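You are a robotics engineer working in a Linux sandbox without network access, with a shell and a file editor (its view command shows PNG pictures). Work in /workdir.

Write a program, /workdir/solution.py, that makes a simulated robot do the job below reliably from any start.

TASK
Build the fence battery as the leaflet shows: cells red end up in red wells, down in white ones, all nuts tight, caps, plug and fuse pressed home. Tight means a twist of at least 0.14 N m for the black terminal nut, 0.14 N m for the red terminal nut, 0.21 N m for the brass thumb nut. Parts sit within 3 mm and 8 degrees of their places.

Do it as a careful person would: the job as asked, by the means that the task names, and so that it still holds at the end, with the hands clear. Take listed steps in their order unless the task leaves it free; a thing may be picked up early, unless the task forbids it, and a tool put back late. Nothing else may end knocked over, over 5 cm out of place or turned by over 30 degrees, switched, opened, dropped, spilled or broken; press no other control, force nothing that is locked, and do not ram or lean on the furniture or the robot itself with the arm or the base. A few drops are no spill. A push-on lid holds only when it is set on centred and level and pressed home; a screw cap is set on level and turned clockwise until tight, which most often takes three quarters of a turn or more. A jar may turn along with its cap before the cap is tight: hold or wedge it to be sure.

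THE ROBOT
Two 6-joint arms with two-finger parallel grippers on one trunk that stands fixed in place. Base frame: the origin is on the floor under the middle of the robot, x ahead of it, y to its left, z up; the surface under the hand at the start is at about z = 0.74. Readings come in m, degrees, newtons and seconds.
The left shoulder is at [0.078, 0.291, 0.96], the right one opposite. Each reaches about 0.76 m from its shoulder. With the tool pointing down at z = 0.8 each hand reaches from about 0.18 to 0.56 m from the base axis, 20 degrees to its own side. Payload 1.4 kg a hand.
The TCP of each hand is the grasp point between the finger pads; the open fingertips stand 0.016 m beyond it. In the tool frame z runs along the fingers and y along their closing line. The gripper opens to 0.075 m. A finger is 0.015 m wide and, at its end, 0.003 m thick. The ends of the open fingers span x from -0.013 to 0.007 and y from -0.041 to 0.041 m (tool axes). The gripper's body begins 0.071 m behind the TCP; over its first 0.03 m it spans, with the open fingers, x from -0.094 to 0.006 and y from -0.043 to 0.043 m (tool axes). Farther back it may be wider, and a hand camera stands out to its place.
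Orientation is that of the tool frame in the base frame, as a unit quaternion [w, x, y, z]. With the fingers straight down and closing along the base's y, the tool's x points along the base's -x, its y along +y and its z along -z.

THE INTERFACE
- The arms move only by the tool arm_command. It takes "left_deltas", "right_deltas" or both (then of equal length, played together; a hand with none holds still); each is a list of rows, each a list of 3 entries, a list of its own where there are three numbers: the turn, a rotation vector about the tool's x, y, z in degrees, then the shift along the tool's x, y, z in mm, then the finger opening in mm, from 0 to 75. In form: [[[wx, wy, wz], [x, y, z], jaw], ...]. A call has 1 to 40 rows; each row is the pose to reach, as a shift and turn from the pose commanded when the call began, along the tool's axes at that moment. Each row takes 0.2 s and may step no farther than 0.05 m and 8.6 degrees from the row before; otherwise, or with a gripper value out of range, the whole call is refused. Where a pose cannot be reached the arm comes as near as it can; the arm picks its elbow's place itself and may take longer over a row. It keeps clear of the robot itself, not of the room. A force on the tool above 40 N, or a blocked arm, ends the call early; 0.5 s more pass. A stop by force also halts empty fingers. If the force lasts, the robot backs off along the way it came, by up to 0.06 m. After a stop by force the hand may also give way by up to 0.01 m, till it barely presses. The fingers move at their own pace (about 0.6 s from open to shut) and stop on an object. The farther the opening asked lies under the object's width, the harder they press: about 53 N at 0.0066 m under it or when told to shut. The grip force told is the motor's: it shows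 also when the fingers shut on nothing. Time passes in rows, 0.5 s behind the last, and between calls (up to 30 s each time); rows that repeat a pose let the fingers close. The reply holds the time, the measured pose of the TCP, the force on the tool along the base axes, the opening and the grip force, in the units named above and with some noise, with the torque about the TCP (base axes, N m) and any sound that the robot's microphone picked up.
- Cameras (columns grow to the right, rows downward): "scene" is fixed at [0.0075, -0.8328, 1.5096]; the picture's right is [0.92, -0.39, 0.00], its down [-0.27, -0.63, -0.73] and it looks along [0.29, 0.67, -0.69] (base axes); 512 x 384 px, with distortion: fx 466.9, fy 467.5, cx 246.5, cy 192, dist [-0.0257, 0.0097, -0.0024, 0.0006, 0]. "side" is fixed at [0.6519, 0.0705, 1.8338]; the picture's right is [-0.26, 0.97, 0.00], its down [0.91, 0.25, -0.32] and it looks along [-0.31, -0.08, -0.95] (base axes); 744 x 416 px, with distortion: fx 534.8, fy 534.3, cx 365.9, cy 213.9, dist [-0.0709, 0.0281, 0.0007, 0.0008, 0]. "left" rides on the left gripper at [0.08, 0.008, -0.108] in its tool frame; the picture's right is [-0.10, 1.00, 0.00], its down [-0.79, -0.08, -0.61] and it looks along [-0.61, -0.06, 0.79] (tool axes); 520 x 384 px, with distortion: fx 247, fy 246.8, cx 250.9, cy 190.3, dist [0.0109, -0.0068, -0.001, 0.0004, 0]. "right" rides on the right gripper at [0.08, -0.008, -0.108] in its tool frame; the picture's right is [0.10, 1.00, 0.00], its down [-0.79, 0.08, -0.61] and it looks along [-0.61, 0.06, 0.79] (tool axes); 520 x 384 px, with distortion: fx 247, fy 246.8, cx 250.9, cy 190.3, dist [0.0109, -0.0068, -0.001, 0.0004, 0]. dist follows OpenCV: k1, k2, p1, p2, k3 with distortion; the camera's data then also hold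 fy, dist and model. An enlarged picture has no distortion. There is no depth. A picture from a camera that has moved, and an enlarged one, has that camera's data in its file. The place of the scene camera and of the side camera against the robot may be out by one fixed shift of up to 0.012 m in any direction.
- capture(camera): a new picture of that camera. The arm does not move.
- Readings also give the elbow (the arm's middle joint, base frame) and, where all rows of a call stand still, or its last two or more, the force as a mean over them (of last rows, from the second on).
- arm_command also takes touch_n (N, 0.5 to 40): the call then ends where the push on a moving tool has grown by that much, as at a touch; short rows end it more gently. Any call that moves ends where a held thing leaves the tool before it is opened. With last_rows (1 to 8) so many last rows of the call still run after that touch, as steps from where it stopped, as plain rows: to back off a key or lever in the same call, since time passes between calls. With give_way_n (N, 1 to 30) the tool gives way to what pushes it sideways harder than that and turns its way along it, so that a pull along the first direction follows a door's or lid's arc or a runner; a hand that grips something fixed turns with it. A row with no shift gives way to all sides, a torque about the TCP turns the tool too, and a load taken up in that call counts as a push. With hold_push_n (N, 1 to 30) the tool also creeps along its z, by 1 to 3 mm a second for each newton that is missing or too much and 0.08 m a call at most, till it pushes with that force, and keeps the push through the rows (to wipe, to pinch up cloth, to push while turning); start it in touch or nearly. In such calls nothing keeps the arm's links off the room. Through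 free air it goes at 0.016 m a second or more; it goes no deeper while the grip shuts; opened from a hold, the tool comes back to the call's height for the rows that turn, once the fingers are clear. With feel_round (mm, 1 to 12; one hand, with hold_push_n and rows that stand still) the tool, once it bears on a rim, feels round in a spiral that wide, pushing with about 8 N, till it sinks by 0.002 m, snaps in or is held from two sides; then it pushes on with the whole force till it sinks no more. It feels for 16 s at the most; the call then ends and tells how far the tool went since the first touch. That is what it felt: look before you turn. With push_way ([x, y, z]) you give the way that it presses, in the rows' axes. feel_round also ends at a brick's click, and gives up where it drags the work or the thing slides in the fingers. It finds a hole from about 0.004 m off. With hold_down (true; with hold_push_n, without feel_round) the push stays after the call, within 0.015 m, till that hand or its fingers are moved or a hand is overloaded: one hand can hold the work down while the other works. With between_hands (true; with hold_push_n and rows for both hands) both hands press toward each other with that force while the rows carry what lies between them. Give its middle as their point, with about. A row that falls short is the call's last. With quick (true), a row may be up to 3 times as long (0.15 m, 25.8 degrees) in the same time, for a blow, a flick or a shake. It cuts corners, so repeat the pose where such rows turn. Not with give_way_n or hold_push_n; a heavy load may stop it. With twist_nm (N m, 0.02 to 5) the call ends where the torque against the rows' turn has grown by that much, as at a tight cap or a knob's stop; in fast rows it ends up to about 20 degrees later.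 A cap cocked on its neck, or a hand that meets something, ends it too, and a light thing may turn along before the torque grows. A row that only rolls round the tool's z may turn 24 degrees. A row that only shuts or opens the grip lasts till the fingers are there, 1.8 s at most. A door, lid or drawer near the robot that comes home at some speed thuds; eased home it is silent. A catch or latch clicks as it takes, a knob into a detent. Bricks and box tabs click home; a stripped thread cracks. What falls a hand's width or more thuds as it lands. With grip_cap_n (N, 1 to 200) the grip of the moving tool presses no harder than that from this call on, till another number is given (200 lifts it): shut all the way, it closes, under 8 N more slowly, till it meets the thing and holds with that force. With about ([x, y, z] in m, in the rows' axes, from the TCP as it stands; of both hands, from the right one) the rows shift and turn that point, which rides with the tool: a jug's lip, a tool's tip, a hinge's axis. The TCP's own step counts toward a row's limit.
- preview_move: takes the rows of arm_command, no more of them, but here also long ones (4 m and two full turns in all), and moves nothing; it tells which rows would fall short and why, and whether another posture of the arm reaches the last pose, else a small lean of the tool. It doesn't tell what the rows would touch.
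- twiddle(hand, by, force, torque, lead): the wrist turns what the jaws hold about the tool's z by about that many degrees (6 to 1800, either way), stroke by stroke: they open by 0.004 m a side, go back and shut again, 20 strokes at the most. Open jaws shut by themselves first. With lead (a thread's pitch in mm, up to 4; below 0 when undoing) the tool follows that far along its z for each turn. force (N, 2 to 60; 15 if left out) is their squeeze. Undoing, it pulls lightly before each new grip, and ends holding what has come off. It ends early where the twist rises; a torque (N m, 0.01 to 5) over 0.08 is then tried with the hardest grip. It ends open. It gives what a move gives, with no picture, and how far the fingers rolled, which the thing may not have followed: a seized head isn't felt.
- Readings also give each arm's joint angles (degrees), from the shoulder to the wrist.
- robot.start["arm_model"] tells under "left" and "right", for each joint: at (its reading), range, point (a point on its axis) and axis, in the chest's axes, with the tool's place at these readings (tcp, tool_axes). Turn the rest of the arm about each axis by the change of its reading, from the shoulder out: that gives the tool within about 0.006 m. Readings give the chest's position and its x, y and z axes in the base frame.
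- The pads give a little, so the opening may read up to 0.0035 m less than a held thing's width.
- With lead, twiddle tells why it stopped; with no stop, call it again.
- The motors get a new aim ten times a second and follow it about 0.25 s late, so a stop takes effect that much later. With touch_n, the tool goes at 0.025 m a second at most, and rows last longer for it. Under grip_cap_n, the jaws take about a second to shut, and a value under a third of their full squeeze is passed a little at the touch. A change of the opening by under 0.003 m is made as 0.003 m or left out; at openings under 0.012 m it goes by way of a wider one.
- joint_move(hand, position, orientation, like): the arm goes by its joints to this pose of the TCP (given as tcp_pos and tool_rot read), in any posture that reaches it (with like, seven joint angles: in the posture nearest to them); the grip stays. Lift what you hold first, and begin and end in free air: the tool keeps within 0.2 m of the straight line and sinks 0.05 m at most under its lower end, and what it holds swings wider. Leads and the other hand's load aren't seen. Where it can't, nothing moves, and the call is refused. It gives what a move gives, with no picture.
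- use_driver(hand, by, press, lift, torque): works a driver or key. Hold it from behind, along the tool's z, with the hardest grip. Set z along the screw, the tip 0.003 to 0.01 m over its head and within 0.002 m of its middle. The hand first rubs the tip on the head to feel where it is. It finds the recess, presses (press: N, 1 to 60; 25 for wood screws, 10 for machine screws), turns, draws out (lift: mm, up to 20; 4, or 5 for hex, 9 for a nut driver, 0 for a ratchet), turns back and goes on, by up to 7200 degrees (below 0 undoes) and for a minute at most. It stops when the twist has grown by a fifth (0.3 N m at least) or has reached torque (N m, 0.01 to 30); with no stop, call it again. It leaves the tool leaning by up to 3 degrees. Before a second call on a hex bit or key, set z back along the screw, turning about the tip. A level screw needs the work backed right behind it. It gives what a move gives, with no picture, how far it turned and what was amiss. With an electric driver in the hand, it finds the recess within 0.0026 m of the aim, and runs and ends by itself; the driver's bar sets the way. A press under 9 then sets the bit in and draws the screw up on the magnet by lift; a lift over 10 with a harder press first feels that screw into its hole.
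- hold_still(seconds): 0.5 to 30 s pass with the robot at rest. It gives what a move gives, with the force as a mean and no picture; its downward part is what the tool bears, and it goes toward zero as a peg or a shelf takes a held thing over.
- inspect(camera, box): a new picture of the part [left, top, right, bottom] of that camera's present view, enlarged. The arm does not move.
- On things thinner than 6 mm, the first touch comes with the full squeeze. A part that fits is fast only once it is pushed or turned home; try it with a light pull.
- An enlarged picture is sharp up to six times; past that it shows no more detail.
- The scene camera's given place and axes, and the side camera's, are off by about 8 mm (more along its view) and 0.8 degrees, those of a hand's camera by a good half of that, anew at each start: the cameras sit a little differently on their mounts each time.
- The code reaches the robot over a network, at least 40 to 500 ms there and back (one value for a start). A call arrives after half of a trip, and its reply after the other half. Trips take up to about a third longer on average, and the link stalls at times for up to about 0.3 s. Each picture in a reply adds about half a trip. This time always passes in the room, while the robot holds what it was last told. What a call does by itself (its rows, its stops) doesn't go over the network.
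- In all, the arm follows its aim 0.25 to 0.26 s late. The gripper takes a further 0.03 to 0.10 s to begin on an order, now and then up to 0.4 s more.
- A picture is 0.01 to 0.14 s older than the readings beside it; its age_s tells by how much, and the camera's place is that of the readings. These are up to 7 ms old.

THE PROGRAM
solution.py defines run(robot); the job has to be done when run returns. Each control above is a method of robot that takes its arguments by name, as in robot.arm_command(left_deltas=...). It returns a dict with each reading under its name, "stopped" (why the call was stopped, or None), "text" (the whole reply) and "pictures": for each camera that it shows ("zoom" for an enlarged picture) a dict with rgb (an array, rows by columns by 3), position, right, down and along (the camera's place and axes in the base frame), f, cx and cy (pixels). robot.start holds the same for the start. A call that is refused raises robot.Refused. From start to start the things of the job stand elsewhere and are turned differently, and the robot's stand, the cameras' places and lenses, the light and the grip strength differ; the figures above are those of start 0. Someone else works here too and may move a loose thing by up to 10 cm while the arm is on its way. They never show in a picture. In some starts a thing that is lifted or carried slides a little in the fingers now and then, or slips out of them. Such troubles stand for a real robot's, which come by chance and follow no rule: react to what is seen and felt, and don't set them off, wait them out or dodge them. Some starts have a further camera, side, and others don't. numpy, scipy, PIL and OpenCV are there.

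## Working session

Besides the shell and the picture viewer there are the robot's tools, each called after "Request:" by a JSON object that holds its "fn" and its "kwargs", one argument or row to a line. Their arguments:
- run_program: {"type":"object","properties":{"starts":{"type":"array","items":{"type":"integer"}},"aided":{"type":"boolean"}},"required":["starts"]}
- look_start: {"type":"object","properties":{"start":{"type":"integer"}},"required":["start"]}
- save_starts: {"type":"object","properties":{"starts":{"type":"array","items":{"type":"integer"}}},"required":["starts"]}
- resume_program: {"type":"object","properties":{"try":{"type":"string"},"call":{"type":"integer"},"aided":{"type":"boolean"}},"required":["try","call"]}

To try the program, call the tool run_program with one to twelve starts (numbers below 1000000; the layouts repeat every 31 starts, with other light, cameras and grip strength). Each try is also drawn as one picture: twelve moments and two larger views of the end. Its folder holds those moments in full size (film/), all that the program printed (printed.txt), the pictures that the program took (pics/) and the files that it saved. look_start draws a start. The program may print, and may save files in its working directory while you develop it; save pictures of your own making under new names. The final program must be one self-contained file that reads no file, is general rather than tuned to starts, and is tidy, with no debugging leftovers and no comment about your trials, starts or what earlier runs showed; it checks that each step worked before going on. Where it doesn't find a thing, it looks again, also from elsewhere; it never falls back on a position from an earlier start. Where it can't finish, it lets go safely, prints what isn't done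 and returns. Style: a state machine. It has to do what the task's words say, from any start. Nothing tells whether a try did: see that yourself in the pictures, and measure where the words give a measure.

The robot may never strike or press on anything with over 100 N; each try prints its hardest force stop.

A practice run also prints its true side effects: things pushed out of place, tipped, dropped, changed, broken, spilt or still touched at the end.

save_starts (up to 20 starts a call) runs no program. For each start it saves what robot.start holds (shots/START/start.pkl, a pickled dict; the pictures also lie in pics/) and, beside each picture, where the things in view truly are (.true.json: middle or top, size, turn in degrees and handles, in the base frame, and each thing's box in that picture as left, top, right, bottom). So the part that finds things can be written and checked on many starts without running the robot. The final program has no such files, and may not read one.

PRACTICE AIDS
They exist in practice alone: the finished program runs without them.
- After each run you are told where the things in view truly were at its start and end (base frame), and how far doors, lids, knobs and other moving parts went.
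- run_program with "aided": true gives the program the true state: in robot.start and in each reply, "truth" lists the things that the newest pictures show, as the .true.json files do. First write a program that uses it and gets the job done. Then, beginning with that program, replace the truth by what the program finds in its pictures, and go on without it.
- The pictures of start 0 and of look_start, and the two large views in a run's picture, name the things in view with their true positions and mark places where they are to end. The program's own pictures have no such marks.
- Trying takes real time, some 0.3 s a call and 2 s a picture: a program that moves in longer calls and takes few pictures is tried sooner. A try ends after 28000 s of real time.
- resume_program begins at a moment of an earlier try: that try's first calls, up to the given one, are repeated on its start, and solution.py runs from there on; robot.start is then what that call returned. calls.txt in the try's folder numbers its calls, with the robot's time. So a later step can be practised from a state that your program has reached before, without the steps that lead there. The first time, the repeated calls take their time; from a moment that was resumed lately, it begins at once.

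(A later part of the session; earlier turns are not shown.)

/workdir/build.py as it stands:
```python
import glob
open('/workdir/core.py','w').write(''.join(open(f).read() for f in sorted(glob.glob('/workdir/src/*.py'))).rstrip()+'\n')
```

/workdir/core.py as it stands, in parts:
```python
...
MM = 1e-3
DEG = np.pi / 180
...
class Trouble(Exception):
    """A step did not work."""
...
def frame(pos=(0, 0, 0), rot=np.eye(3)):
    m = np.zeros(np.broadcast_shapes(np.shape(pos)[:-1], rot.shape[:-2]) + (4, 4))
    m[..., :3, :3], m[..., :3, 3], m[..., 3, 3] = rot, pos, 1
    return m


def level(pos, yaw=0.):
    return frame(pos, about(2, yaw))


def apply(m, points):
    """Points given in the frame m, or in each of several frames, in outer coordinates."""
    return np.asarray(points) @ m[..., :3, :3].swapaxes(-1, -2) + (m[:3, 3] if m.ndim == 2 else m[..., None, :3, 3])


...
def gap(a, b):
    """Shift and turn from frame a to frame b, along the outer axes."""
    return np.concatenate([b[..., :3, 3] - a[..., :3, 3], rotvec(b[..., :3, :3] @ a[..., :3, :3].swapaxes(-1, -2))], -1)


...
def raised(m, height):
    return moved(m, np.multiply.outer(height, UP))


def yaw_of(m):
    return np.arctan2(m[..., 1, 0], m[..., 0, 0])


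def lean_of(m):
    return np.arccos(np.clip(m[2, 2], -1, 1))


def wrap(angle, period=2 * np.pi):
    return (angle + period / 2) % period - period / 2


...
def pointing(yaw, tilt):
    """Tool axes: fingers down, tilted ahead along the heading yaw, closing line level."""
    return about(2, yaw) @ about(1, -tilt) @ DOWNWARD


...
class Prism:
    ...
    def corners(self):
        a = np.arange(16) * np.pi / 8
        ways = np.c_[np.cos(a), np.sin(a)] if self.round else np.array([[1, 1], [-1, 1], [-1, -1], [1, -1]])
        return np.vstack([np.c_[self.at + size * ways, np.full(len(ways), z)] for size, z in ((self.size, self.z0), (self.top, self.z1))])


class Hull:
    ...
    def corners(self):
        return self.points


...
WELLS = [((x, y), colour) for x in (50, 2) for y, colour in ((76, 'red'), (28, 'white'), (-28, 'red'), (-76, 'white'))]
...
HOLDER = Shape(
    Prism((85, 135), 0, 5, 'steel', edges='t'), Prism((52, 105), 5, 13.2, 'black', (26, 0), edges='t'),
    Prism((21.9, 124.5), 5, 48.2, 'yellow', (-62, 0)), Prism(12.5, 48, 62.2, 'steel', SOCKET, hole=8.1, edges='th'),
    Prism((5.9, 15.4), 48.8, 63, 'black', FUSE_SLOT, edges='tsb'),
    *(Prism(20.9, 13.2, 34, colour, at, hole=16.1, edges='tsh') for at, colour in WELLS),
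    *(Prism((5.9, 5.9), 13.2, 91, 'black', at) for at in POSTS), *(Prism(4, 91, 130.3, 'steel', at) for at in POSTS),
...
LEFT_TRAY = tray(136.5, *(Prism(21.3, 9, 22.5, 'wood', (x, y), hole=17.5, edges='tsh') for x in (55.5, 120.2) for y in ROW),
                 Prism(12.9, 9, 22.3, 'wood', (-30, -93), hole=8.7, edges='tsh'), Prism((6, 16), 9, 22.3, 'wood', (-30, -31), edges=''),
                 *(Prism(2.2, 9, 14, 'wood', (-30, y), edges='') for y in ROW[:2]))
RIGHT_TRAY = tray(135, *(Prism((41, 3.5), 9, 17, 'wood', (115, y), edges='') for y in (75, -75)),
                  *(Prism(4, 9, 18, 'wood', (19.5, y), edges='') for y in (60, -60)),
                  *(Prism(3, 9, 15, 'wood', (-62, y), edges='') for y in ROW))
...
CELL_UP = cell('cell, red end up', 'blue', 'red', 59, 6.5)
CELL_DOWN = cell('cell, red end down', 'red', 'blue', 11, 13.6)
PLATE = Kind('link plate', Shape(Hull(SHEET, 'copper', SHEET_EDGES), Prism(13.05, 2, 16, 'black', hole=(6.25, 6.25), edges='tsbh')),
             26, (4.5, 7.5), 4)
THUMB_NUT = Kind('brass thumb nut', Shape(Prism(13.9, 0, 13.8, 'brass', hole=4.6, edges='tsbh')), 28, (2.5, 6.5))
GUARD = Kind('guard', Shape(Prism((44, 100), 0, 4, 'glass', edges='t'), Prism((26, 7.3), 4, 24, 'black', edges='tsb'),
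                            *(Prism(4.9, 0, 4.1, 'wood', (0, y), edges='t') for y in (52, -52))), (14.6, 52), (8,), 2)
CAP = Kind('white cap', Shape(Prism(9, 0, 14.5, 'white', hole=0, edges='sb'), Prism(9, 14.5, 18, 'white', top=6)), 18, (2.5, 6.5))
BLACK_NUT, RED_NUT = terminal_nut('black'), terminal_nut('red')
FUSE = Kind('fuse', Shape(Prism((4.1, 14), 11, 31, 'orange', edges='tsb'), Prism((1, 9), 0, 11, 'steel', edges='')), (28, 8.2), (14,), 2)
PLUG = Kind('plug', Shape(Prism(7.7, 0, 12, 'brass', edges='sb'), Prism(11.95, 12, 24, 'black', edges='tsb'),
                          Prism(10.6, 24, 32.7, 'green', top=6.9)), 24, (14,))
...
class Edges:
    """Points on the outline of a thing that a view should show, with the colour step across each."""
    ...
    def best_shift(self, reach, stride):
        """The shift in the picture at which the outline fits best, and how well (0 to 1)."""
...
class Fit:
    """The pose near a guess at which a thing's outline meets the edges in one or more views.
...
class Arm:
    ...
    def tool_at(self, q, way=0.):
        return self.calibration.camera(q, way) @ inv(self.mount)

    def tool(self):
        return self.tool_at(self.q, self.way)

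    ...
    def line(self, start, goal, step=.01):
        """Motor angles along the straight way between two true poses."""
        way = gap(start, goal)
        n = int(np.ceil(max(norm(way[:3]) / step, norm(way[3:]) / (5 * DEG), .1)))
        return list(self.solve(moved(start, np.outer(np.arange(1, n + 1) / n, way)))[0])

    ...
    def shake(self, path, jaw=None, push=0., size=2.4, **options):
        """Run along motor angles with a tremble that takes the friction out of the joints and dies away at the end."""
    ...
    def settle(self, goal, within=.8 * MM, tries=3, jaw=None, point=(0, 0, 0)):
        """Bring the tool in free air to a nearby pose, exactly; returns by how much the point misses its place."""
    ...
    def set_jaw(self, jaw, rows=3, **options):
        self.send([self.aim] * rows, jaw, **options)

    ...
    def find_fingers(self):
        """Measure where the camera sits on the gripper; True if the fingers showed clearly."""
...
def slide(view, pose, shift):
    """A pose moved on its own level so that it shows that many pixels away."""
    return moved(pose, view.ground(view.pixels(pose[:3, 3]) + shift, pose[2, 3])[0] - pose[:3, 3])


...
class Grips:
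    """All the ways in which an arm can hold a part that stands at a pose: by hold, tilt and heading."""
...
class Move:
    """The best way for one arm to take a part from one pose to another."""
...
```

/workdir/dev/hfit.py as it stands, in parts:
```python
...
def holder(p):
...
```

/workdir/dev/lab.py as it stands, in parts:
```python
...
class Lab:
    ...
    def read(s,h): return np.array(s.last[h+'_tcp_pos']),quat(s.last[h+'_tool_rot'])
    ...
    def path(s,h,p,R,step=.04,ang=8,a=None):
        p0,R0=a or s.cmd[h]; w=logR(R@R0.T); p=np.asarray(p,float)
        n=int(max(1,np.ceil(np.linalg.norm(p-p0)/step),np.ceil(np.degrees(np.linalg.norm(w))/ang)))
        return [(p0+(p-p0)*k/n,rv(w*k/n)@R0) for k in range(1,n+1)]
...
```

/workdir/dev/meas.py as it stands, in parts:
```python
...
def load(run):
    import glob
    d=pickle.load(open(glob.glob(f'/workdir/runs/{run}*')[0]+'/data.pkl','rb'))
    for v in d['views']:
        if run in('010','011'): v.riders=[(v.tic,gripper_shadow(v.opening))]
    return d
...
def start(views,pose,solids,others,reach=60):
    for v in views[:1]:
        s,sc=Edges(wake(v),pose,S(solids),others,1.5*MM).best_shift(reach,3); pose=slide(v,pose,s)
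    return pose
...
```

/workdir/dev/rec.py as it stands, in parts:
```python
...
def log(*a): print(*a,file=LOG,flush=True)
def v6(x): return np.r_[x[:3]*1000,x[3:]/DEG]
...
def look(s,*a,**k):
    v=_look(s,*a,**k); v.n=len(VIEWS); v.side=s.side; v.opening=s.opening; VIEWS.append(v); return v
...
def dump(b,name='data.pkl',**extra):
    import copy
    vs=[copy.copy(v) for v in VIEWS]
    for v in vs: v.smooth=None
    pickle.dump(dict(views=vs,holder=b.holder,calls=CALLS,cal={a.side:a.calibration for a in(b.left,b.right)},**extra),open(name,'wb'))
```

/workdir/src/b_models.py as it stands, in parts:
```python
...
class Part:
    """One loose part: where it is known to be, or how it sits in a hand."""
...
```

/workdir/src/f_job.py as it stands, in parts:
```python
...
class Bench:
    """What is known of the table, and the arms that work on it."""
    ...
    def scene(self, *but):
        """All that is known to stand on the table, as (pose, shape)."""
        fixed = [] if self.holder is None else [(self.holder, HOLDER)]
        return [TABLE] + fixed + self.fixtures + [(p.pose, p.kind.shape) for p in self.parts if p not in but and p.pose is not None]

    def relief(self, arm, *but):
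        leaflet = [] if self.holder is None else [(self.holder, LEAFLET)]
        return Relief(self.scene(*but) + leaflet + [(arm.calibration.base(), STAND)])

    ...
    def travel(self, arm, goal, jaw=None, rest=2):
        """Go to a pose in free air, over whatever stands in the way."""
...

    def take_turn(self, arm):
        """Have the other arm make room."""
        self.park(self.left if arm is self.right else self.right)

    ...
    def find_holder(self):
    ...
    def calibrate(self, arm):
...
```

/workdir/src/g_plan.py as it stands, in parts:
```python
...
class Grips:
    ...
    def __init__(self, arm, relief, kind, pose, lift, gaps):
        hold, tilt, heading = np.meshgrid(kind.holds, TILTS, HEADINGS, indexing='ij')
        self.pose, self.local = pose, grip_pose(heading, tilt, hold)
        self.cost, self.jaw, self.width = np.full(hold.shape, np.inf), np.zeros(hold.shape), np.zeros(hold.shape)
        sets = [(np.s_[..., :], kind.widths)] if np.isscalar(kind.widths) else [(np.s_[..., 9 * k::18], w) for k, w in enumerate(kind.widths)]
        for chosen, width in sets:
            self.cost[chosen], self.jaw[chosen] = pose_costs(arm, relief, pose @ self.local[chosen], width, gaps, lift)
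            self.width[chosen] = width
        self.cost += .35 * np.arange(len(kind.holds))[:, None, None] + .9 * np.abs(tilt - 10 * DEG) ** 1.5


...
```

```bash
cd /workdir && sed -i 's/sets = \[(np.s_\[..., :\], kind.widths)\] if np.isscalar(kind.widths) else \[(np.s_\[..., 9 \* k::18\], w)/sets = [(np.s_[:], kind.widths)] if np.isscalar(kind.widths) else [(np.s_[:, :, 9 * k::18], w)/' src/g_plan.py && python3 build.py && cd dev && python3 p1.py
```

```text
 0  0.7r  0.7r  0.9l  0.9l  0.9l  0.9r  1.2r  1.1r |  0.0l  0.0l  0.0l  0.0l  0.0l  0.0l  0.0l  0.0l  0.0r  0.0r  0.1r  0.0l  0.2l  0.0r  0.0r  0.0l  0.0l 6s
 1  0.7r  0.7r  0.9l  1.0l  0.9r  0.8r  1.2r  1.2r |  0.7l  0.0l  0.1l  0.0l  0.0l  0.0l  0.0l  0.0l  0.0r  0.0r  0.0r  0.0l  0.2l  0.0r  0.0r  0.1l  0.0r 5s
 2  1.1r  1.0r  1.0l  1.1r  1.8l  1.4r  1.2r  1.2r |  0.3l  0.1l  0.3l  0.1l  0.2l  0.0l  0.2l  0.0l  0.0r  0.0r  0.4r  0.2l  0.2l  0.0r  0.0r  0.0l  0.0l 3s
 3  1.1r  1.0r  0.9l  1.0l  1.1l  1.4r  1.2r  1.2r |  0.4l  0.1l  0.3l  0.1l  0.3l  0.1l  0.3l  0.1l  0.0r  0.0r  0.4r  0.0l  0.2l  0.0r  0.0r  0.0l  0.0l 3s
 4  1.1r  1.0r  0.9l  1.0l  1.1l  1.3r  1.2r  1.2r |  0.2l  0.0l  0.1l  0.0l  0.1l  0.0l  0.1l  0.0l  0.0r  0.0r  0.1r  0.0l  0.2l  0.0r  0.0r  0.0l  0.0l 4s
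 5  0.7r  0.7r  1.0l  1.0r  0.9r  0.8r  1.2r  1.3r |  infl  0.3l  0.6l  0.1l  0.0l  0.0l  0.0l  0.0l  0.0r  0.0r  0.0r  0.2l  0.2l  0.0r  0.0r  0.1r  0.0r 6s
 6  0.7r  0.7r  0.9l  0.9l  0.9l  0.9r  1.1l  1.2r |  0.4l  0.0l  0.1l  0.0l  0.0l  0.0l  0.0l  0.0l  0.0r  0.0r  0.1r  0.2l  0.2l  0.0r  0.0r  0.0l  0.0l 6s
 7  0.7r  0.7r  1.0l  1.0r  0.9r  0.8r  1.2r  1.3r |  0.3l  0.1l  0.2l  0.0l  0.1l  0.0l  0.1l  0.0l  0.0r  0.0r  0.1r  0.0l  0.2l  0.0r  0.0r  0.0l  0.0r 4s
 8  0.9r  0.7r  0.9l  1.0l  1.0l  0.9r  1.1r  1.2r |  0.3l  0.0l  0.1l  0.0l  0.1l  0.0l  0.1l  0.0l  0.0r  0.0r  4.1r  0.0l  0.2l  0.0r  0.0r  0.0l  0.0l 4s
 9  0.7r  0.7r  0.9l  0.9l  0.9l  0.9r  1.2r  1.2r |  0.0l  0.0l  0.0l  0.0l  0.0l  0.0l  0.0l  0.0l  0.0r  0.0r  0.0r  0.0l  0.2l  0.0r  0.0r  0.0l  0.0l 6s
10  0.7r  0.7r  1.0l  1.0r  0.9r  0.8r  1.2r  1.3r |  infl  0.1r  0.3l  0.0l  0.1l  0.0l  0.0l  0.0l  0.0r  0.0r  0.1r  0.0l  0.2l  0.0r  0.0r  0.1l  0.0r 5s
11  0.7r  0.7r  0.9l  1.0r  0.9r  0.8r  1.2r  1.2r |  1.3l  0.0l  0.2l  0.0l  0.0l  0.0l  0.0l  0.0l  0.0r  0.0r  0.2r  0.3l  0.2l  0.0r  0.0r  0.0l  0.0l 5s
12  0.7r  0.7r  0.9l  1.0l  1.0l  0.9r  1.1r  1.2r |  0.3l  0.0l  0.1l  0.0l  0.1l  0.0l  0.1l  0.0l  0.0r  0.0r  infl  0.2l  0.2l  0.0r  0.0r  0.0l  0.0l 4s
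13  0.7r  0.7r  0.9l  1.1l  0.9r  0.8r  1.3r  1.3r |  0.6l  0.0r  0.0l  0.0l  0.0l  0.0l  0.0l  0.0l  0.0r  0.0r  infl  0.2l  0.2l  0.0r  0.0r  0.1r  0.0r 5s
14  0.9r  0.7r  0.9l  1.0l  1.0l  0.9r  1.2r  1.2r |  0.1l  0.0l  0.0l  0.0l  0.0l  0.0l  0.0l  0.0l  0.0r  0.0r  0.1r  0.2l  0.2l  0.0r  0.0r  0.0l  0.0l 5s
15  0.8r  0.7r  1.0l  1.0r  1.0r  0.8r  1.2r  1.2r |  0.3l  0.1l  0.2l  0.0l  0.1l  0.0l  0.1l  0.0l  0.0r  0.0r  0.2r  0.2l  0.2l  0.0r  0.0r  0.0l  0.0l 4s
16  0.9l  0.7r  0.9l  0.9l  0.7l  1.0r  1.1r  1.2r |  0.0l  0.0l  0.0l  0.0l  0.0l  0.0l  0.0l  0.0l  0.0r  0.0r  0.4r  0.2l  0.2l  0.0r  0.0r  0.0l  0.0l 5s
17  0.7r  0.7r  0.9l  0.9l  0.9l  1.0r  1.1r  1.1r |  0.0l  0.0l  0.0l  0.0l  0.0l  0.0l  0.0l  0.0l  0.0r  0.0r  0.3r  0.0l  0.2l  0.0r  0.0r  0.0l  0.0l 5s
18  1.0r  0.7r  1.0l  1.1r  1.5r  1.0r  1.2r  1.1r |  0.2l  0.1l  0.1l  0.0l  0.1l  0.0l  0.1l  0.0l  0.0r  0.0r  0.1r  0.0l  0.2l  0.0r  0.0r  0.0l  0.0l 4s
19  0.9r  0.7r  0.9l  1.0l  1.1l  0.9r  1.2r  1.2r |  0.1l  0.0l  0.0l  0.0l  0.0l  0.0l  0.0l  0.0l  0.0r  0.0r  0.0r  0.4l  0.2l  0.0r  0.0r  0.0l  0.0r 5s
20  0.7r  0.7r  0.9l  1.0l  1.0l  0.9r  1.2r  1.2r |  0.3l  0.0l  0.1l  0.0l  0.0l  0.0l  0.0l  0.0l  0.0r  0.0r  0.1r  0.0l  0.2l  0.0r  0.0r  0.0l  0.0l 5s
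21  1.0r  0.8r  1.0l  1.0l  1.3r  1.0r  1.2r  1.2r |  0.2l  0.1l  0.1l  0.0l  0.1l  0.0l  0.1l  0.0l  0.0r  0.0r  0.1r  0.0l  0.2l  0.0r  0.0r  0.0l  0.0l 4s
22  0.7r  0.7r  1.0l  1.0r  1.0r  0.8r  1.2r  1.3r |  7.8l  0.1l  0.3l  0.1l  0.1l  0.0l  0.1l  0.0l  0.0r  0.0r  0.1r  0.2l  0.2l  0.0r  0.0r  0.0l  0.0l 4s
23  1.0r  0.8r  1.0l  1.1r  1.5r  0.9r  1.2r  1.2r |  1.3l  0.2l  0.3l  0.1l  0.3l  0.1l  0.2l  0.1l  0.0r  0.1r  0.3r  0.0l  0.2l  0.0r  0.0r  0.0l  0.0l 4s
24  0.9r  0.7r  0.9l  1.0l  1.0l  0.9r  1.2r  1.2r |  0.0l  0.0l  0.0l  0.0l  0.0l  0.0l  0.0l  0.0l  0.0r  0.0r  0.0r  0.0l  0.2l  0.0r  0.0r  0.0l  0.0l 5s
25  0.7r  0.7r  0.9l  1.0l  1.0r  0.9r  1.1r  1.2r |  0.0l  0.0l  0.0l  0.0l  0.0l  0.0l  0.0l  0.0l  0.0r  0.0r  0.0r  0.0l  0.2l  0.0r  0.0r  0.0l  0.0l 5s
26  0.9r  0.7r  0.9l  1.0l  1.0l  0.9r  1.1r  1.2r |  0.3l  0.0l  0.2l  0.0l  0.1l  0.0l  0.1l  0.0l  0.0r  0.0r  0.6r  0.0l  0.2l  0.0r  0.0r  0.0l  0.0l 4s
27  0.7r  0.7r  0.9l  1.0l  0.9l  0.9r  1.2r  1.2r |  0.4l  0.0l  0.0l  0.0l  0.0l  0.0l  0.0l  0.0l  0.0r  0.0r  0.3r  0.3l  0.2l  0.0r  0.0r  0.0l  0.0l 6s
28  0.7r  0.7r  1.1r  1.0r  0.9r  0.8r  1.2r  1.3r |  0.1r  0.0r  0.1l  0.0l  0.0l  0.0l  0.0l  0.0l  0.0r  0.0r  0.3r  0.0l  0.2l  0.0r  0.0r  0.1r  0.0l 5s
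29  0.7r  0.7r  1.0l  1.1l  1.0r  0.9r  1.2r  1.2r |  0.4l  0.1l  0.2l  0.0l  0.2l  0.0l  0.2l  0.0l  0.0r  0.0r  0.2r  0.0l  0.2l  0.0r  0.0r  0.0l  0.0l 4s
30  0.7r  0.7r  0.9l  1.0l  1.0r  0.9r  1.2r  1.1r |  0.2l  0.0l  0.0l  0.0l  0.0l  0.0l  0.0l  0.0l  0.0r  0.0r  0.1r  0.2l  0.2l  0.0r  0.0r  0.0l  0.0r 5s
```

```bash
cd /workdir && python3 - <<'E'
s=open('src/f_job.py').read()
s=s.replace('''    def take_turn(self, arm):''','''    def check_fingers(self, arm):
        for y, tilt in ((.14, 5), (.05, 15), (.22, 0)):
            self.travel(arm, frame([.3, arm.sign * y - .08, .96], pointing(0, tilt * DEG)))
            if arm.find_fingers():
                return
        raise Trouble(f'the {arm.side} fingers did not show clearly in their camera')

    def take_turn(self, arm):''')
open('src/f_job.py','w').write(s)
s=open('dev/rec.py').read()
s+='''
import types
class Counted:
    def __init__(s,robot,n=0): s.r=robot; s.n=n; s.start=robot.start; s.Refused=robot.Refused
    def __getattr__(s,k):
        f=getattr(s.r,k)
        def g(**kw):
            s.n+=1; return f(**kw)
        return g
def save(b,tag):
    arms=(b.left,b.right); r=arms[0].robot; keep=[(a.robot,a.reply) for a in arms]
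    for a in arms: a.robot=None; a.reply={k:v for k,v in a.reply.items() if k!='pictures'}
    pickle.dump(b,open('ck_%d.pkl'%r.n,'wb')); log('CHECKPOINT',r.n,tag,'t',max(k[1]['time'] for k in keep))
    for a,k in zip(arms,keep): a.robot,a.reply=k
KINDS={k.name:k for k in vars(core).values() if isinstance(k,Kind)}
def restore(robot,run,n):
    import glob
    b=pickle.load(open(glob.glob(f'/workdir/runs/{run}*')[0]+'/ck_%d.pkl'%n,'rb')); r=Counted(robot,n)
    for a in(b.left,b.right): a.robot=r
    for p in b.parts: p.kind=KINDS[p.kind.name]
    return b
def from_truth(b,tr):
    N=lambda s:[t for t in tr if s in t['name']]; P=lambda t,h:level([*t['centre'][:2],t['centre'][2]-h/2],(t['yaw']+90)*DEG)
    W=b.holder@inv(P(N('holder')[0],.132)); c=N('lithium')
    L=W@level([*np.mean([t['centre'][:2] for t in c],0),.74],wrap((c[0]['yaw']+90)*DEG,np.pi))@frame([-.088,0,0]); R=W@P(N('guard')[0],.024)@frame([-.115,0,-.017])
    b.fixtures=[(L,LEFT_TRAY),(R,RIGHT_TRAY)]
    b.parts=[Part(CELL_UP if apply(inv(L)@W,t['centre'])[0]>.09 else CELL_DOWN,W@P(t,.07)) for t in c]
    for name,k in(('plate',PLATE),('guard',GUARD),('black t',BLACK_NUT),('red t',RED_NUT),('brass',THUMB_NUT),('cap',CAP)): b.parts+=[Part(k,W@P(t,k.height)) for t in N(name)]
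    b.parts+=[Part(FUSE,L@frame([-.03,-.031,.0113])),Part(PLUG,L@frame([-.03,-.093,.0103]))]
'''
open('dev/rec.py','w').write(s)
E
python3 build.py
cat > dev/x.py <<'E'
from rec import *
def around(pose,shape,m):
    c=shape.corners; lo,hi=c.min(0)-m,c.max(0)+m
    return apply(pose,np.array([(x,y,z) for x in(lo[0],hi[0]) for y in(lo[1],hi[1]) for z in(lo[2]+m,hi[2]-m)]))
def refit(b,arm,part,m=.012):
    k=part.kind; v=arm.look(around(part.pose,k.shape,m)); others=b.scene(part); v.tag=k.name
    px=v.f/norm(part.pose[:3,3]-v.pose[:3,3]); sh,sc=Edges(v,part.pose,k.shape,others,2*MM).best_shift(m*px*.7,2)
    f=Fit([v],slide(v,part.pose,sh),k.shape,others,[.004,.004,.002,.01,.01,.05 if k.sides else 1e-5],(12,7,4,3),1.5*MM)
    log('  refit',v.n,'%.2f %.2f'%(sc,f.score),v6(gap(part.pose,f.pose))); v.drawn=[(f.pose,k.shape)]; return f
def down(arm,goal,step=.004,**k):
    ok=arm.shake(arm.line(arm.tool_at(arm.goal),goal,step),**k); log('  down',v6(gap(goal,arm.tool())),'F',arm.force,'sag',arm.sag/DEG); return ok
def pick(b,move,part,grip=200):
    arm=move.arm; k=part.kind; b.take_turn(arm)
    tip=apply(move.grip,[0,0,.016])[2]; hover=raised(move.take,k.height-tip+.018)
    b.travel(arm,hover,move.open_to); log('  at hover',v6(gap(hover,arm.tool())))
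    f=refit(b,arm,part); part.pose=level(f.pose[:3,3],yaw_of(f.pose)); take=part.pose@move.grip
    log('  settle',arm.settle(raised(take,k.height-tip+.006),1.2*MM,2)*1000)
    down(arm,take); f=refit(b,arm,part,.006); part.pose=level(f.pose[:3,3],yaw_of(f.pose)); take=part.pose@move.grip
    miss=gap(take,arm.tool())
    if norm(miss[:3])>1.5*MM: log('  resettle',arm.settle(take,1.2*MM,2)*1000)
    t0=arm.tool(); arm.set_jaw(0,3,grip_cap_n=grip); log('  closed',arm.opening,arm.reply[arm.side+'_gripper_force'],v6(gap(t0,arm.tool())))
    part.in_hand=inv(arm.tool())@part.pose; part.in_hand[1,3]=0; part.pose=None; arm.load=part
    down(arm,raised(take,.02),.005); in_hand(b,arm)
def in_hand(b,arm,v=None):
    part=arm.load; k=part.kind; v=v or arm.look(around(arm.tool()@part.in_hand,k.shape,.006)); keep=v.riders; v.riders=v.riders[:1]; v.tag='held '+k.name
    f=Fit([v],v.tool@part.in_hand,k.shape,b.scene(),[.002,.002,.002,.03,.03,.03 if k.sides else 1e-5],(16,10,6,4,3),1.2*MM); v.riders=keep; v.drawn=[(f.pose,k.shape)]
    new=inv(v.tool)@f.pose; log('  inhand',v.n,'%.2f n%d'%(f.score,f.count),'tool axes',v6(gap(part.in_hand,new)),'y %.2f'%(new[1,3]*1000),'lean %.1f'%(lean_of(f.pose)/DEG)); part.in_hand=new
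def aim(b,arm,seat):
    v=arm.look(apply(b.holder,HOLDER.corners[norm(apply(b.holder,HOLDER.corners)-seat[:3,3],axis=1)<.12]),3); v.tag='holder'
    f=Fit([v],b.holder,HOLDER,b.scene()[2:],[.002]*3+[.004]*3,(8,5,3),2*MM); v.drawn=[(f.pose,HOLDER)]
    s2=f.pose@inv(b.holder)@seat; log('  holder',v.n,'%.2f n%d'%(f.score,f.count),v6(gap(seat,s2))); in_hand(b,arm); return s2
def plan(b,arm,part,seat,lift=.03):
    m=Move(arm,part.kind,Grips(arm,b.relief(arm,part),part.kind,part.pose,.025,(5,7,10)),Grips(arm,b.relief(arm,part),part.kind,seat,lift,(3,5,7)))
    log('plan',part.kind.name,arm.side,'cost %.1f tilt %.0f open %d rel %d'%(m.cost,np.arccos(-m.take[2,2])/DEG,m.open_to,m.release_to),'head',(yaw_of(m.take)/DEG+360)%360-180,(yaw_of(m.put)/DEG+360)%360-180); return m
def release(b,arm,part,jaw,up):
    part.pose=arm.tool()@part.in_hand; arm.load=None; arm.set_jaw(jaw,3); t=arm.tool(); arm.goal=arm.q.copy(); down(arm,raised(t,up),.007)
E
cat > solution.py <<'E'
import sys; sys.path[:0]=['/workdir/dev']
from x import *
def run(robot):
    b=Bench(Counted(robot)); L,R=b.left,b.right
    try:
        for a in(L,R):
            b.take_turn(a); b.check_fingers(a); log('fingers',a.side,v6(gap(a.given_mount,a.mount))); a.set_jaw(75,1)
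        b.find_holder()
        for a in(R,L): b.take_turn(a); b.calibrate(a)
        from_truth(b,robot.start['truth']); save(b,'ready')
        for i,w in((0,0),(2,4)):
            part=b.parts[i]; seat=b.holder@frame(np.r_[WELLS[w][0],14]*MM); m=plan(b,L,part,seat); pick(b,m,part); save(b,'picked'); seat=m.target
            b.travel(L,raised(seat,.03)@inv(part.in_hand)); log('  hover',v6(gap(raised(seat,.03),L.tool()@part.in_hand)))
            L.settle(raised(seat,.028)@inv(part.in_hand),1*MM,2); seat=aim(b,L,seat)
            for h in(.023,.016,.008,0,-.005,-.012): down(L,raised(seat,h)@inv(part.in_hand),.003)
            in_hand(b,L); down(L,seat@inv(part.in_hand))
            if i==0:
                for j,a in enumerate((1.5,2.5,2.5,3,3,3)):
                    for s in(1,-1): L.shake([L.goal],push=s*a*DEG*np.eye(6)[j]); CALLS[-1]['k']=j
                L.shake([L.goal]); in_hand(b,L)
            release(b,L,part,m.release_to,.03); save(b,'placed')
    finally: dump(b)
E
```

```text
(no output)
```

Request:
{"fn": "run_program", "kwargs": {
  "starts": [14],
  "aided": true
}}

```text
start 14: the program crashed; ended at 97 s after 68 calls; force stops 0; side effects: none; picture: runs/014_start14/film.png
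truly, at the start (base frame, m): cell holder middle [0.444, -0.08, 0.806], turned -91.0 degrees; lithium cell middle [0.563, 0.122, 0.784], turned -90.0 degrees; lithium cell middle [0.498, 0.121, 0.784], turned 90.0 degrees; lithium cell middle [0.562, 0.184, 0.784], turned -90.0 degrees; lithium cell middle [0.497, 0.183, 0.784], turned 90.0 degrees; lithium cell middle [0.562, 0.246, 0.784], turned -90.0 degrees; lithium cell middle [0.497, 0.245, 0.784], turned 90.0 degrees; lithium cell middle [0.561, 0.308, 0.784], turned -90.0 degrees; lithium cell middle [0.496, 0.307, 0.784], turned 90.0 degrees; copper link plate middle [0.443, -0.32, 0.757], turned -90.0 degrees; copper link plate middle [0.443, -0.44, 0.757], turned -90.0 degrees; clear terminal guard middle [0.538, -0.38, 0.769], turned -90.0 degrees; black terminal nut middle [0.411, 0.307, 0.759], turned -90.0 degrees; red terminal nut middle [0.412, 0.245, 0.759], turned -90.0 degrees; brass thumb nut middle [0.363, -0.284, 0.756], turned -90.0 degrees; white stud cap middle [0.381, -0.389, 0.758], turned -150.0 degrees
truly, at the end (base frame, m): cell holder middle [0.444, -0.08, 0.806], turned -91.0 degrees; lithium cell middle [0.533, 0.074, 0.764], turned -166.0 degrees; lithium cell middle [0.498, 0.122, 0.784], turned 91.0 degrees; lithium cell middle [0.562, 0.184, 0.784], turned -90.0 degrees; lithium cell middle [0.497, 0.183, 0.784], turned 90.0 degrees; lithium cell middle [0.562, 0.246, 0.784], turned -90.0 degrees; lithium cell middle [0.497, 0.245, 0.784], turned 90.0 degrees; lithium cell middle [0.561, 0.308, 0.784], turned -90.0 degrees; lithium cell middle [0.496, 0.307, 0.784], turned 90.0 degrees; copper link plate middle [0.443, -0.32, 0.757], turned -90.0 degrees; copper link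 plate middle [0.443, -0.44, 0.757], turned -90.0 degrees; clear terminal guard middle [0.538, -0.38, 0.769], turned -90.0 degrees; black terminal nut middle [0.411, 0.307, 0.759], turned -90.0 degrees; red terminal nut middle [0.412, 0.245, 0.759], turned -90.0 degrees; brass thumb nut middle [0.363, -0.284, 0.756], turned -90.0 degrees; white stud cap middle [0.381, -0.389, 0.758], turned -150.0 degrees
Traceback (most recent call last):
  File "solution.py", line 13, in run
    b.travel(L,raised(seat,.03)@inv(part.in_hand)); log('  hover',v6(gap(raised(seat,.03),L.tool()@part.in_hand)))
    ~~~~~~~~^^^^^^^^^^^^^^^^^^^^^^^^^^^^^^^^^^^^^^
  File "/workdir/core.py", line 849, in travel
    raise Trouble(f'the {arm.side} arm was stopped on its way')
core.Trouble: the left arm was stopped on its way
```

```bash
cd /workdir && grep -v learn runs/014_start14/log.txt; head -5 runs/014_start14/calls.txt; tail -3 runs/014_start14/calls.txt
```

```text
fingers left [-0.35  3.36 -3.66  0.27 -0.08 -0.1 ]
fingers right [  8.45   0.95 -12.19  -0.14  -0.26   0.08]
CHECKPOINT 57 ready t 73.2
plan cell, red end up left cost 1.1 tilt 35 open 52 rel 46 head -8.875715987908734 -99.87571598788338
  at hover [-0.81  2.38  2.74 -0.09 -0.06 -0.06]
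  refit 25 0.76 0.71 [-0.35  0.97 -0.71 -0.03 -0.75 -0.  ]
  settle 0.9221772097719867
  down [-0.38  0.06  3.64  0.02 -0.14 -0.09] F [-1.2  0.2  1.3] sag [ 0.05  0.07  0.02 -0.17 -0.02 -0.1 ]
  refit 26 0.65 0.50 [-1.73  0.98  0.37  0.41  1.21 -0.  ]
  resettle 4.125960284779102
  closed 30.8 59.5 [ 0.02 -0.29  0.18 -0.07 -0.01  0.06]
  down [ -2.65   1.19 -11.83   0.34   1.03  -0.04] F [ 1.5 -0.7 -3.4] sag [-0.05 -0.32 -0.2  -0.02 -0.07 -0.08]
  inhand 27 0.43 n187 tool axes [ 4.57 -0.93 -7.32  0.87  1.56 -0.6 ] y -0.93 lean 2.6
CHECKPOINT 67 picked t 92.0
    ! 96.5 stopped in row 16 (left hand): the held thing left the tool; the commanded pose is now the measured one ['stopped in row 16 (left hand): the held thing left the tool; the commanded pose is now the measured one']
1 1.4 s arm_command
2 5.0 s arm_command
3 6.6 s arm_command
4 6.6 s inspect
5 8.3 s arm_command
66 92.0 s arm_command
67 92.0 s inspect
68 96.5 s arm_command
```

```bash
cd /workdir && ls -la . src dev runs && wc -l src/*.py dev/*.py
```

```text
.:
total 116
drwxr-xr-x 10 agent agent  4096 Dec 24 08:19 .
drwxr-xr-x 22 root  root   4096 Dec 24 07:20 ..
drwxr-xr-x  2 agent agent  4096 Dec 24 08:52 __pycache__
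-rw-r--r--  1 agent agent   134 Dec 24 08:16 build.py
-rw-r--r--  1 agent agent 51695 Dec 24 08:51 core.py
drwxr-xr-x  3 agent agent  4096 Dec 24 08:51 dev
drwxr-xr-x  2 agent agent  4096 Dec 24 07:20 pics
drwxr-xr-x 17 agent agent  4096 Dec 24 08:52 runs
-rw-r--r--  1 agent agent  1158 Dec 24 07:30 sheet.py
-rw-r--r--  1 agent agent   462 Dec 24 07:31 sheet2.py
drwxr-xr-x 33 agent agent  4096 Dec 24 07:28 shots
-rw-r--r--  1 agent agent   626 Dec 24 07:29 showtruth.py
-rw-r--r--  1 agent agent  1265 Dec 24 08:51 solution.py
drwxr-xr-x  2 agent agent  4096 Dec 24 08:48 src
drwxr-xr-x  3 agent agent  4096 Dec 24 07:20 start0
drwxr-xr-x  2 agent agent  4096 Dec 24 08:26 v

dev:
total 144
drwxr-xr-x  3 agent agent  4096 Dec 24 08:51 .
drwxr-xr-x 10 agent agent  4096 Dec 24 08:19 ..
drwxr-xr-x  2 agent agent  4096 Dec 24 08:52 __pycache__
-rw-r--r--  1 agent agent 20061 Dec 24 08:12 ba.pkl
-rw-r--r--  1 agent agent  2403 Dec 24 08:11 ba.py
-rw-r--r--  1 agent agent  2519 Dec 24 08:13 err.py
-rw-r--r--  1 agent agent   595 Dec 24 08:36 f1.py
-rw-r--r--  1 agent agent  2797 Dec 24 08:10 hfit.py
-rw-r--r--  1 agent agent   522 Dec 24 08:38 k1.py
-rw-r--r--  1 agent agent   472 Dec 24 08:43 k2.py
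-rw-r--r--  1 agent agent  1652 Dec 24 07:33 kin.py
-rw-r--r--  1 agent agent  2076 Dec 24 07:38 lab.py
-rw-r--r--  1 agent agent  3195 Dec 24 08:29 m1.py
-rw-r--r--  1 agent agent   643 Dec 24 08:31 m2.py
-rw-r--r--  1 agent agent  1353 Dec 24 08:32 m3.py
-rw-r--r--  1 agent agent  1438 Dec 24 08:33 m4.py
-rw-r--r--  1 agent agent   617 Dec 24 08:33 m5.py
-rw-r--r--  1 agent agent   475 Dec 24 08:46 m6.py
-rw-r--r--  1 agent agent  2302 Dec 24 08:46 m7.py
-rw-r--r--  1 agent agent  4742 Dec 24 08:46 meas.py
-rw-r--r--  1 agent agent   923 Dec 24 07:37 mont.py
-rw-r--r--  1 agent agent  1212 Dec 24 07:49 o1.py
-rw-r--r--  1 agent agent   950 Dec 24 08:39 o2.py
-rw-r--r--  1 agent agent  2091 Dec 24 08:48 p1.py
-rw-r--r--  1 agent agent  1378 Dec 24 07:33 reach.py
-rw-r--r--  1 agent agent  3137 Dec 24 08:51 rec.py
-rw-r--r--  1 agent agent   419 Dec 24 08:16 t_find.py
-rw-r--r--  1 agent agent  8278 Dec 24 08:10 vis.py
-rw-r--r--  1 agent agent  3277 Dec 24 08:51 x.py

runs:
total 68
drwxr-xr-x 17 agent agent 4096 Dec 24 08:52 .
drwxr-xr-x 10 agent agent 4096 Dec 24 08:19 ..
drwxr-xr-x  4 agent agent 4096 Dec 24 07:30 003_start0
drwxr-xr-x  4 agent agent 4096 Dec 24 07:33 004_start0
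drwxr-xr-x  4 agent agent 4096 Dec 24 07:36 005_start0
drwxr-xr-x  4 agent agent 4096 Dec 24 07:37 006_start0
drwxr-xr-x  4 agent agent 4096 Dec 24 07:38 007_start0
drwxr-xr-x  4 agent agent 4096 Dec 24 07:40 008_start0
drwxr-xr-x  4 agent agent 4096 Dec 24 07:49 009_start0
drwxr-xr-x  4 agent agent 4096 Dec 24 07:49 009_start3
drwxr-xr-x  4 agent agent 4096 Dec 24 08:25 010_start9
drwxr-xr-x  4 agent agent 4096 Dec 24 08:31 011_start9
drwxr-xr-x  4 agent agent 4096 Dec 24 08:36 012_start9
drwxr-xr-x  4 agent agent 4096 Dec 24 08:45 013_start0
drwxr-xr-x  4 agent agent 4096 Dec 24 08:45 013_start13
drwxr-xr-x  4 agent agent 4096 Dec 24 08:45 013_start21
drwxr-xr-x  4 agent agent 4096 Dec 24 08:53 014_start14

src:
total 72
drwxr-xr-x  2 agent agent  4096 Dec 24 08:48 .
drwxr-xr-x 10 agent agent  4096 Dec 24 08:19 ..
-rw-r--r--  1 agent agent 10262 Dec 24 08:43 a_geom.py
-rw-r--r--  1 agent agent  7424 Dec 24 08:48 b_models.py
-rw-r--r--  1 agent agent  6740 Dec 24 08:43 c_vision.py
-rw-r--r--  1 agent agent 13691 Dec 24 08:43 d_arm.py
-rw-r--r--  1 agent agent  2056 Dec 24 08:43 e_find.py
-rw-r--r--  1 agent agent  8218 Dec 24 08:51 f_job.py
-rw-r--r--  1 agent agent  3305 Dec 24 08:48 g_plan.py
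   254 src/a_geom.py
   120 src/b_models.py
   127 src/c_vision.py
   266 src/d_arm.py
    38 src/e_find.py
   148 src/f_job.py
    60 src/g_plan.py
    45 dev/ba.py
    40 dev/err.py
    11 dev/f1.py
    42 dev/hfit.py
     9 dev/k1.py
     7 dev/k2.py
    33 dev/kin.py
    34 dev/lab.py
    23 dev/m1.py
    10 dev/m2.py
    17 dev/m3.py
    21 dev/m4.py
    10 dev/m5.py
     6 dev/m6.py
    22 dev/m7.py
    77 dev/meas.py
    15 dev/mont.py
    11 dev/o1.py
    13 dev/o2.py
    30 dev/p1.py
    22 dev/reach.py
    57 dev/rec.py
    10 dev/t_find.py
   135 dev/vis.py
    36 dev/x.py
  1749 total
```

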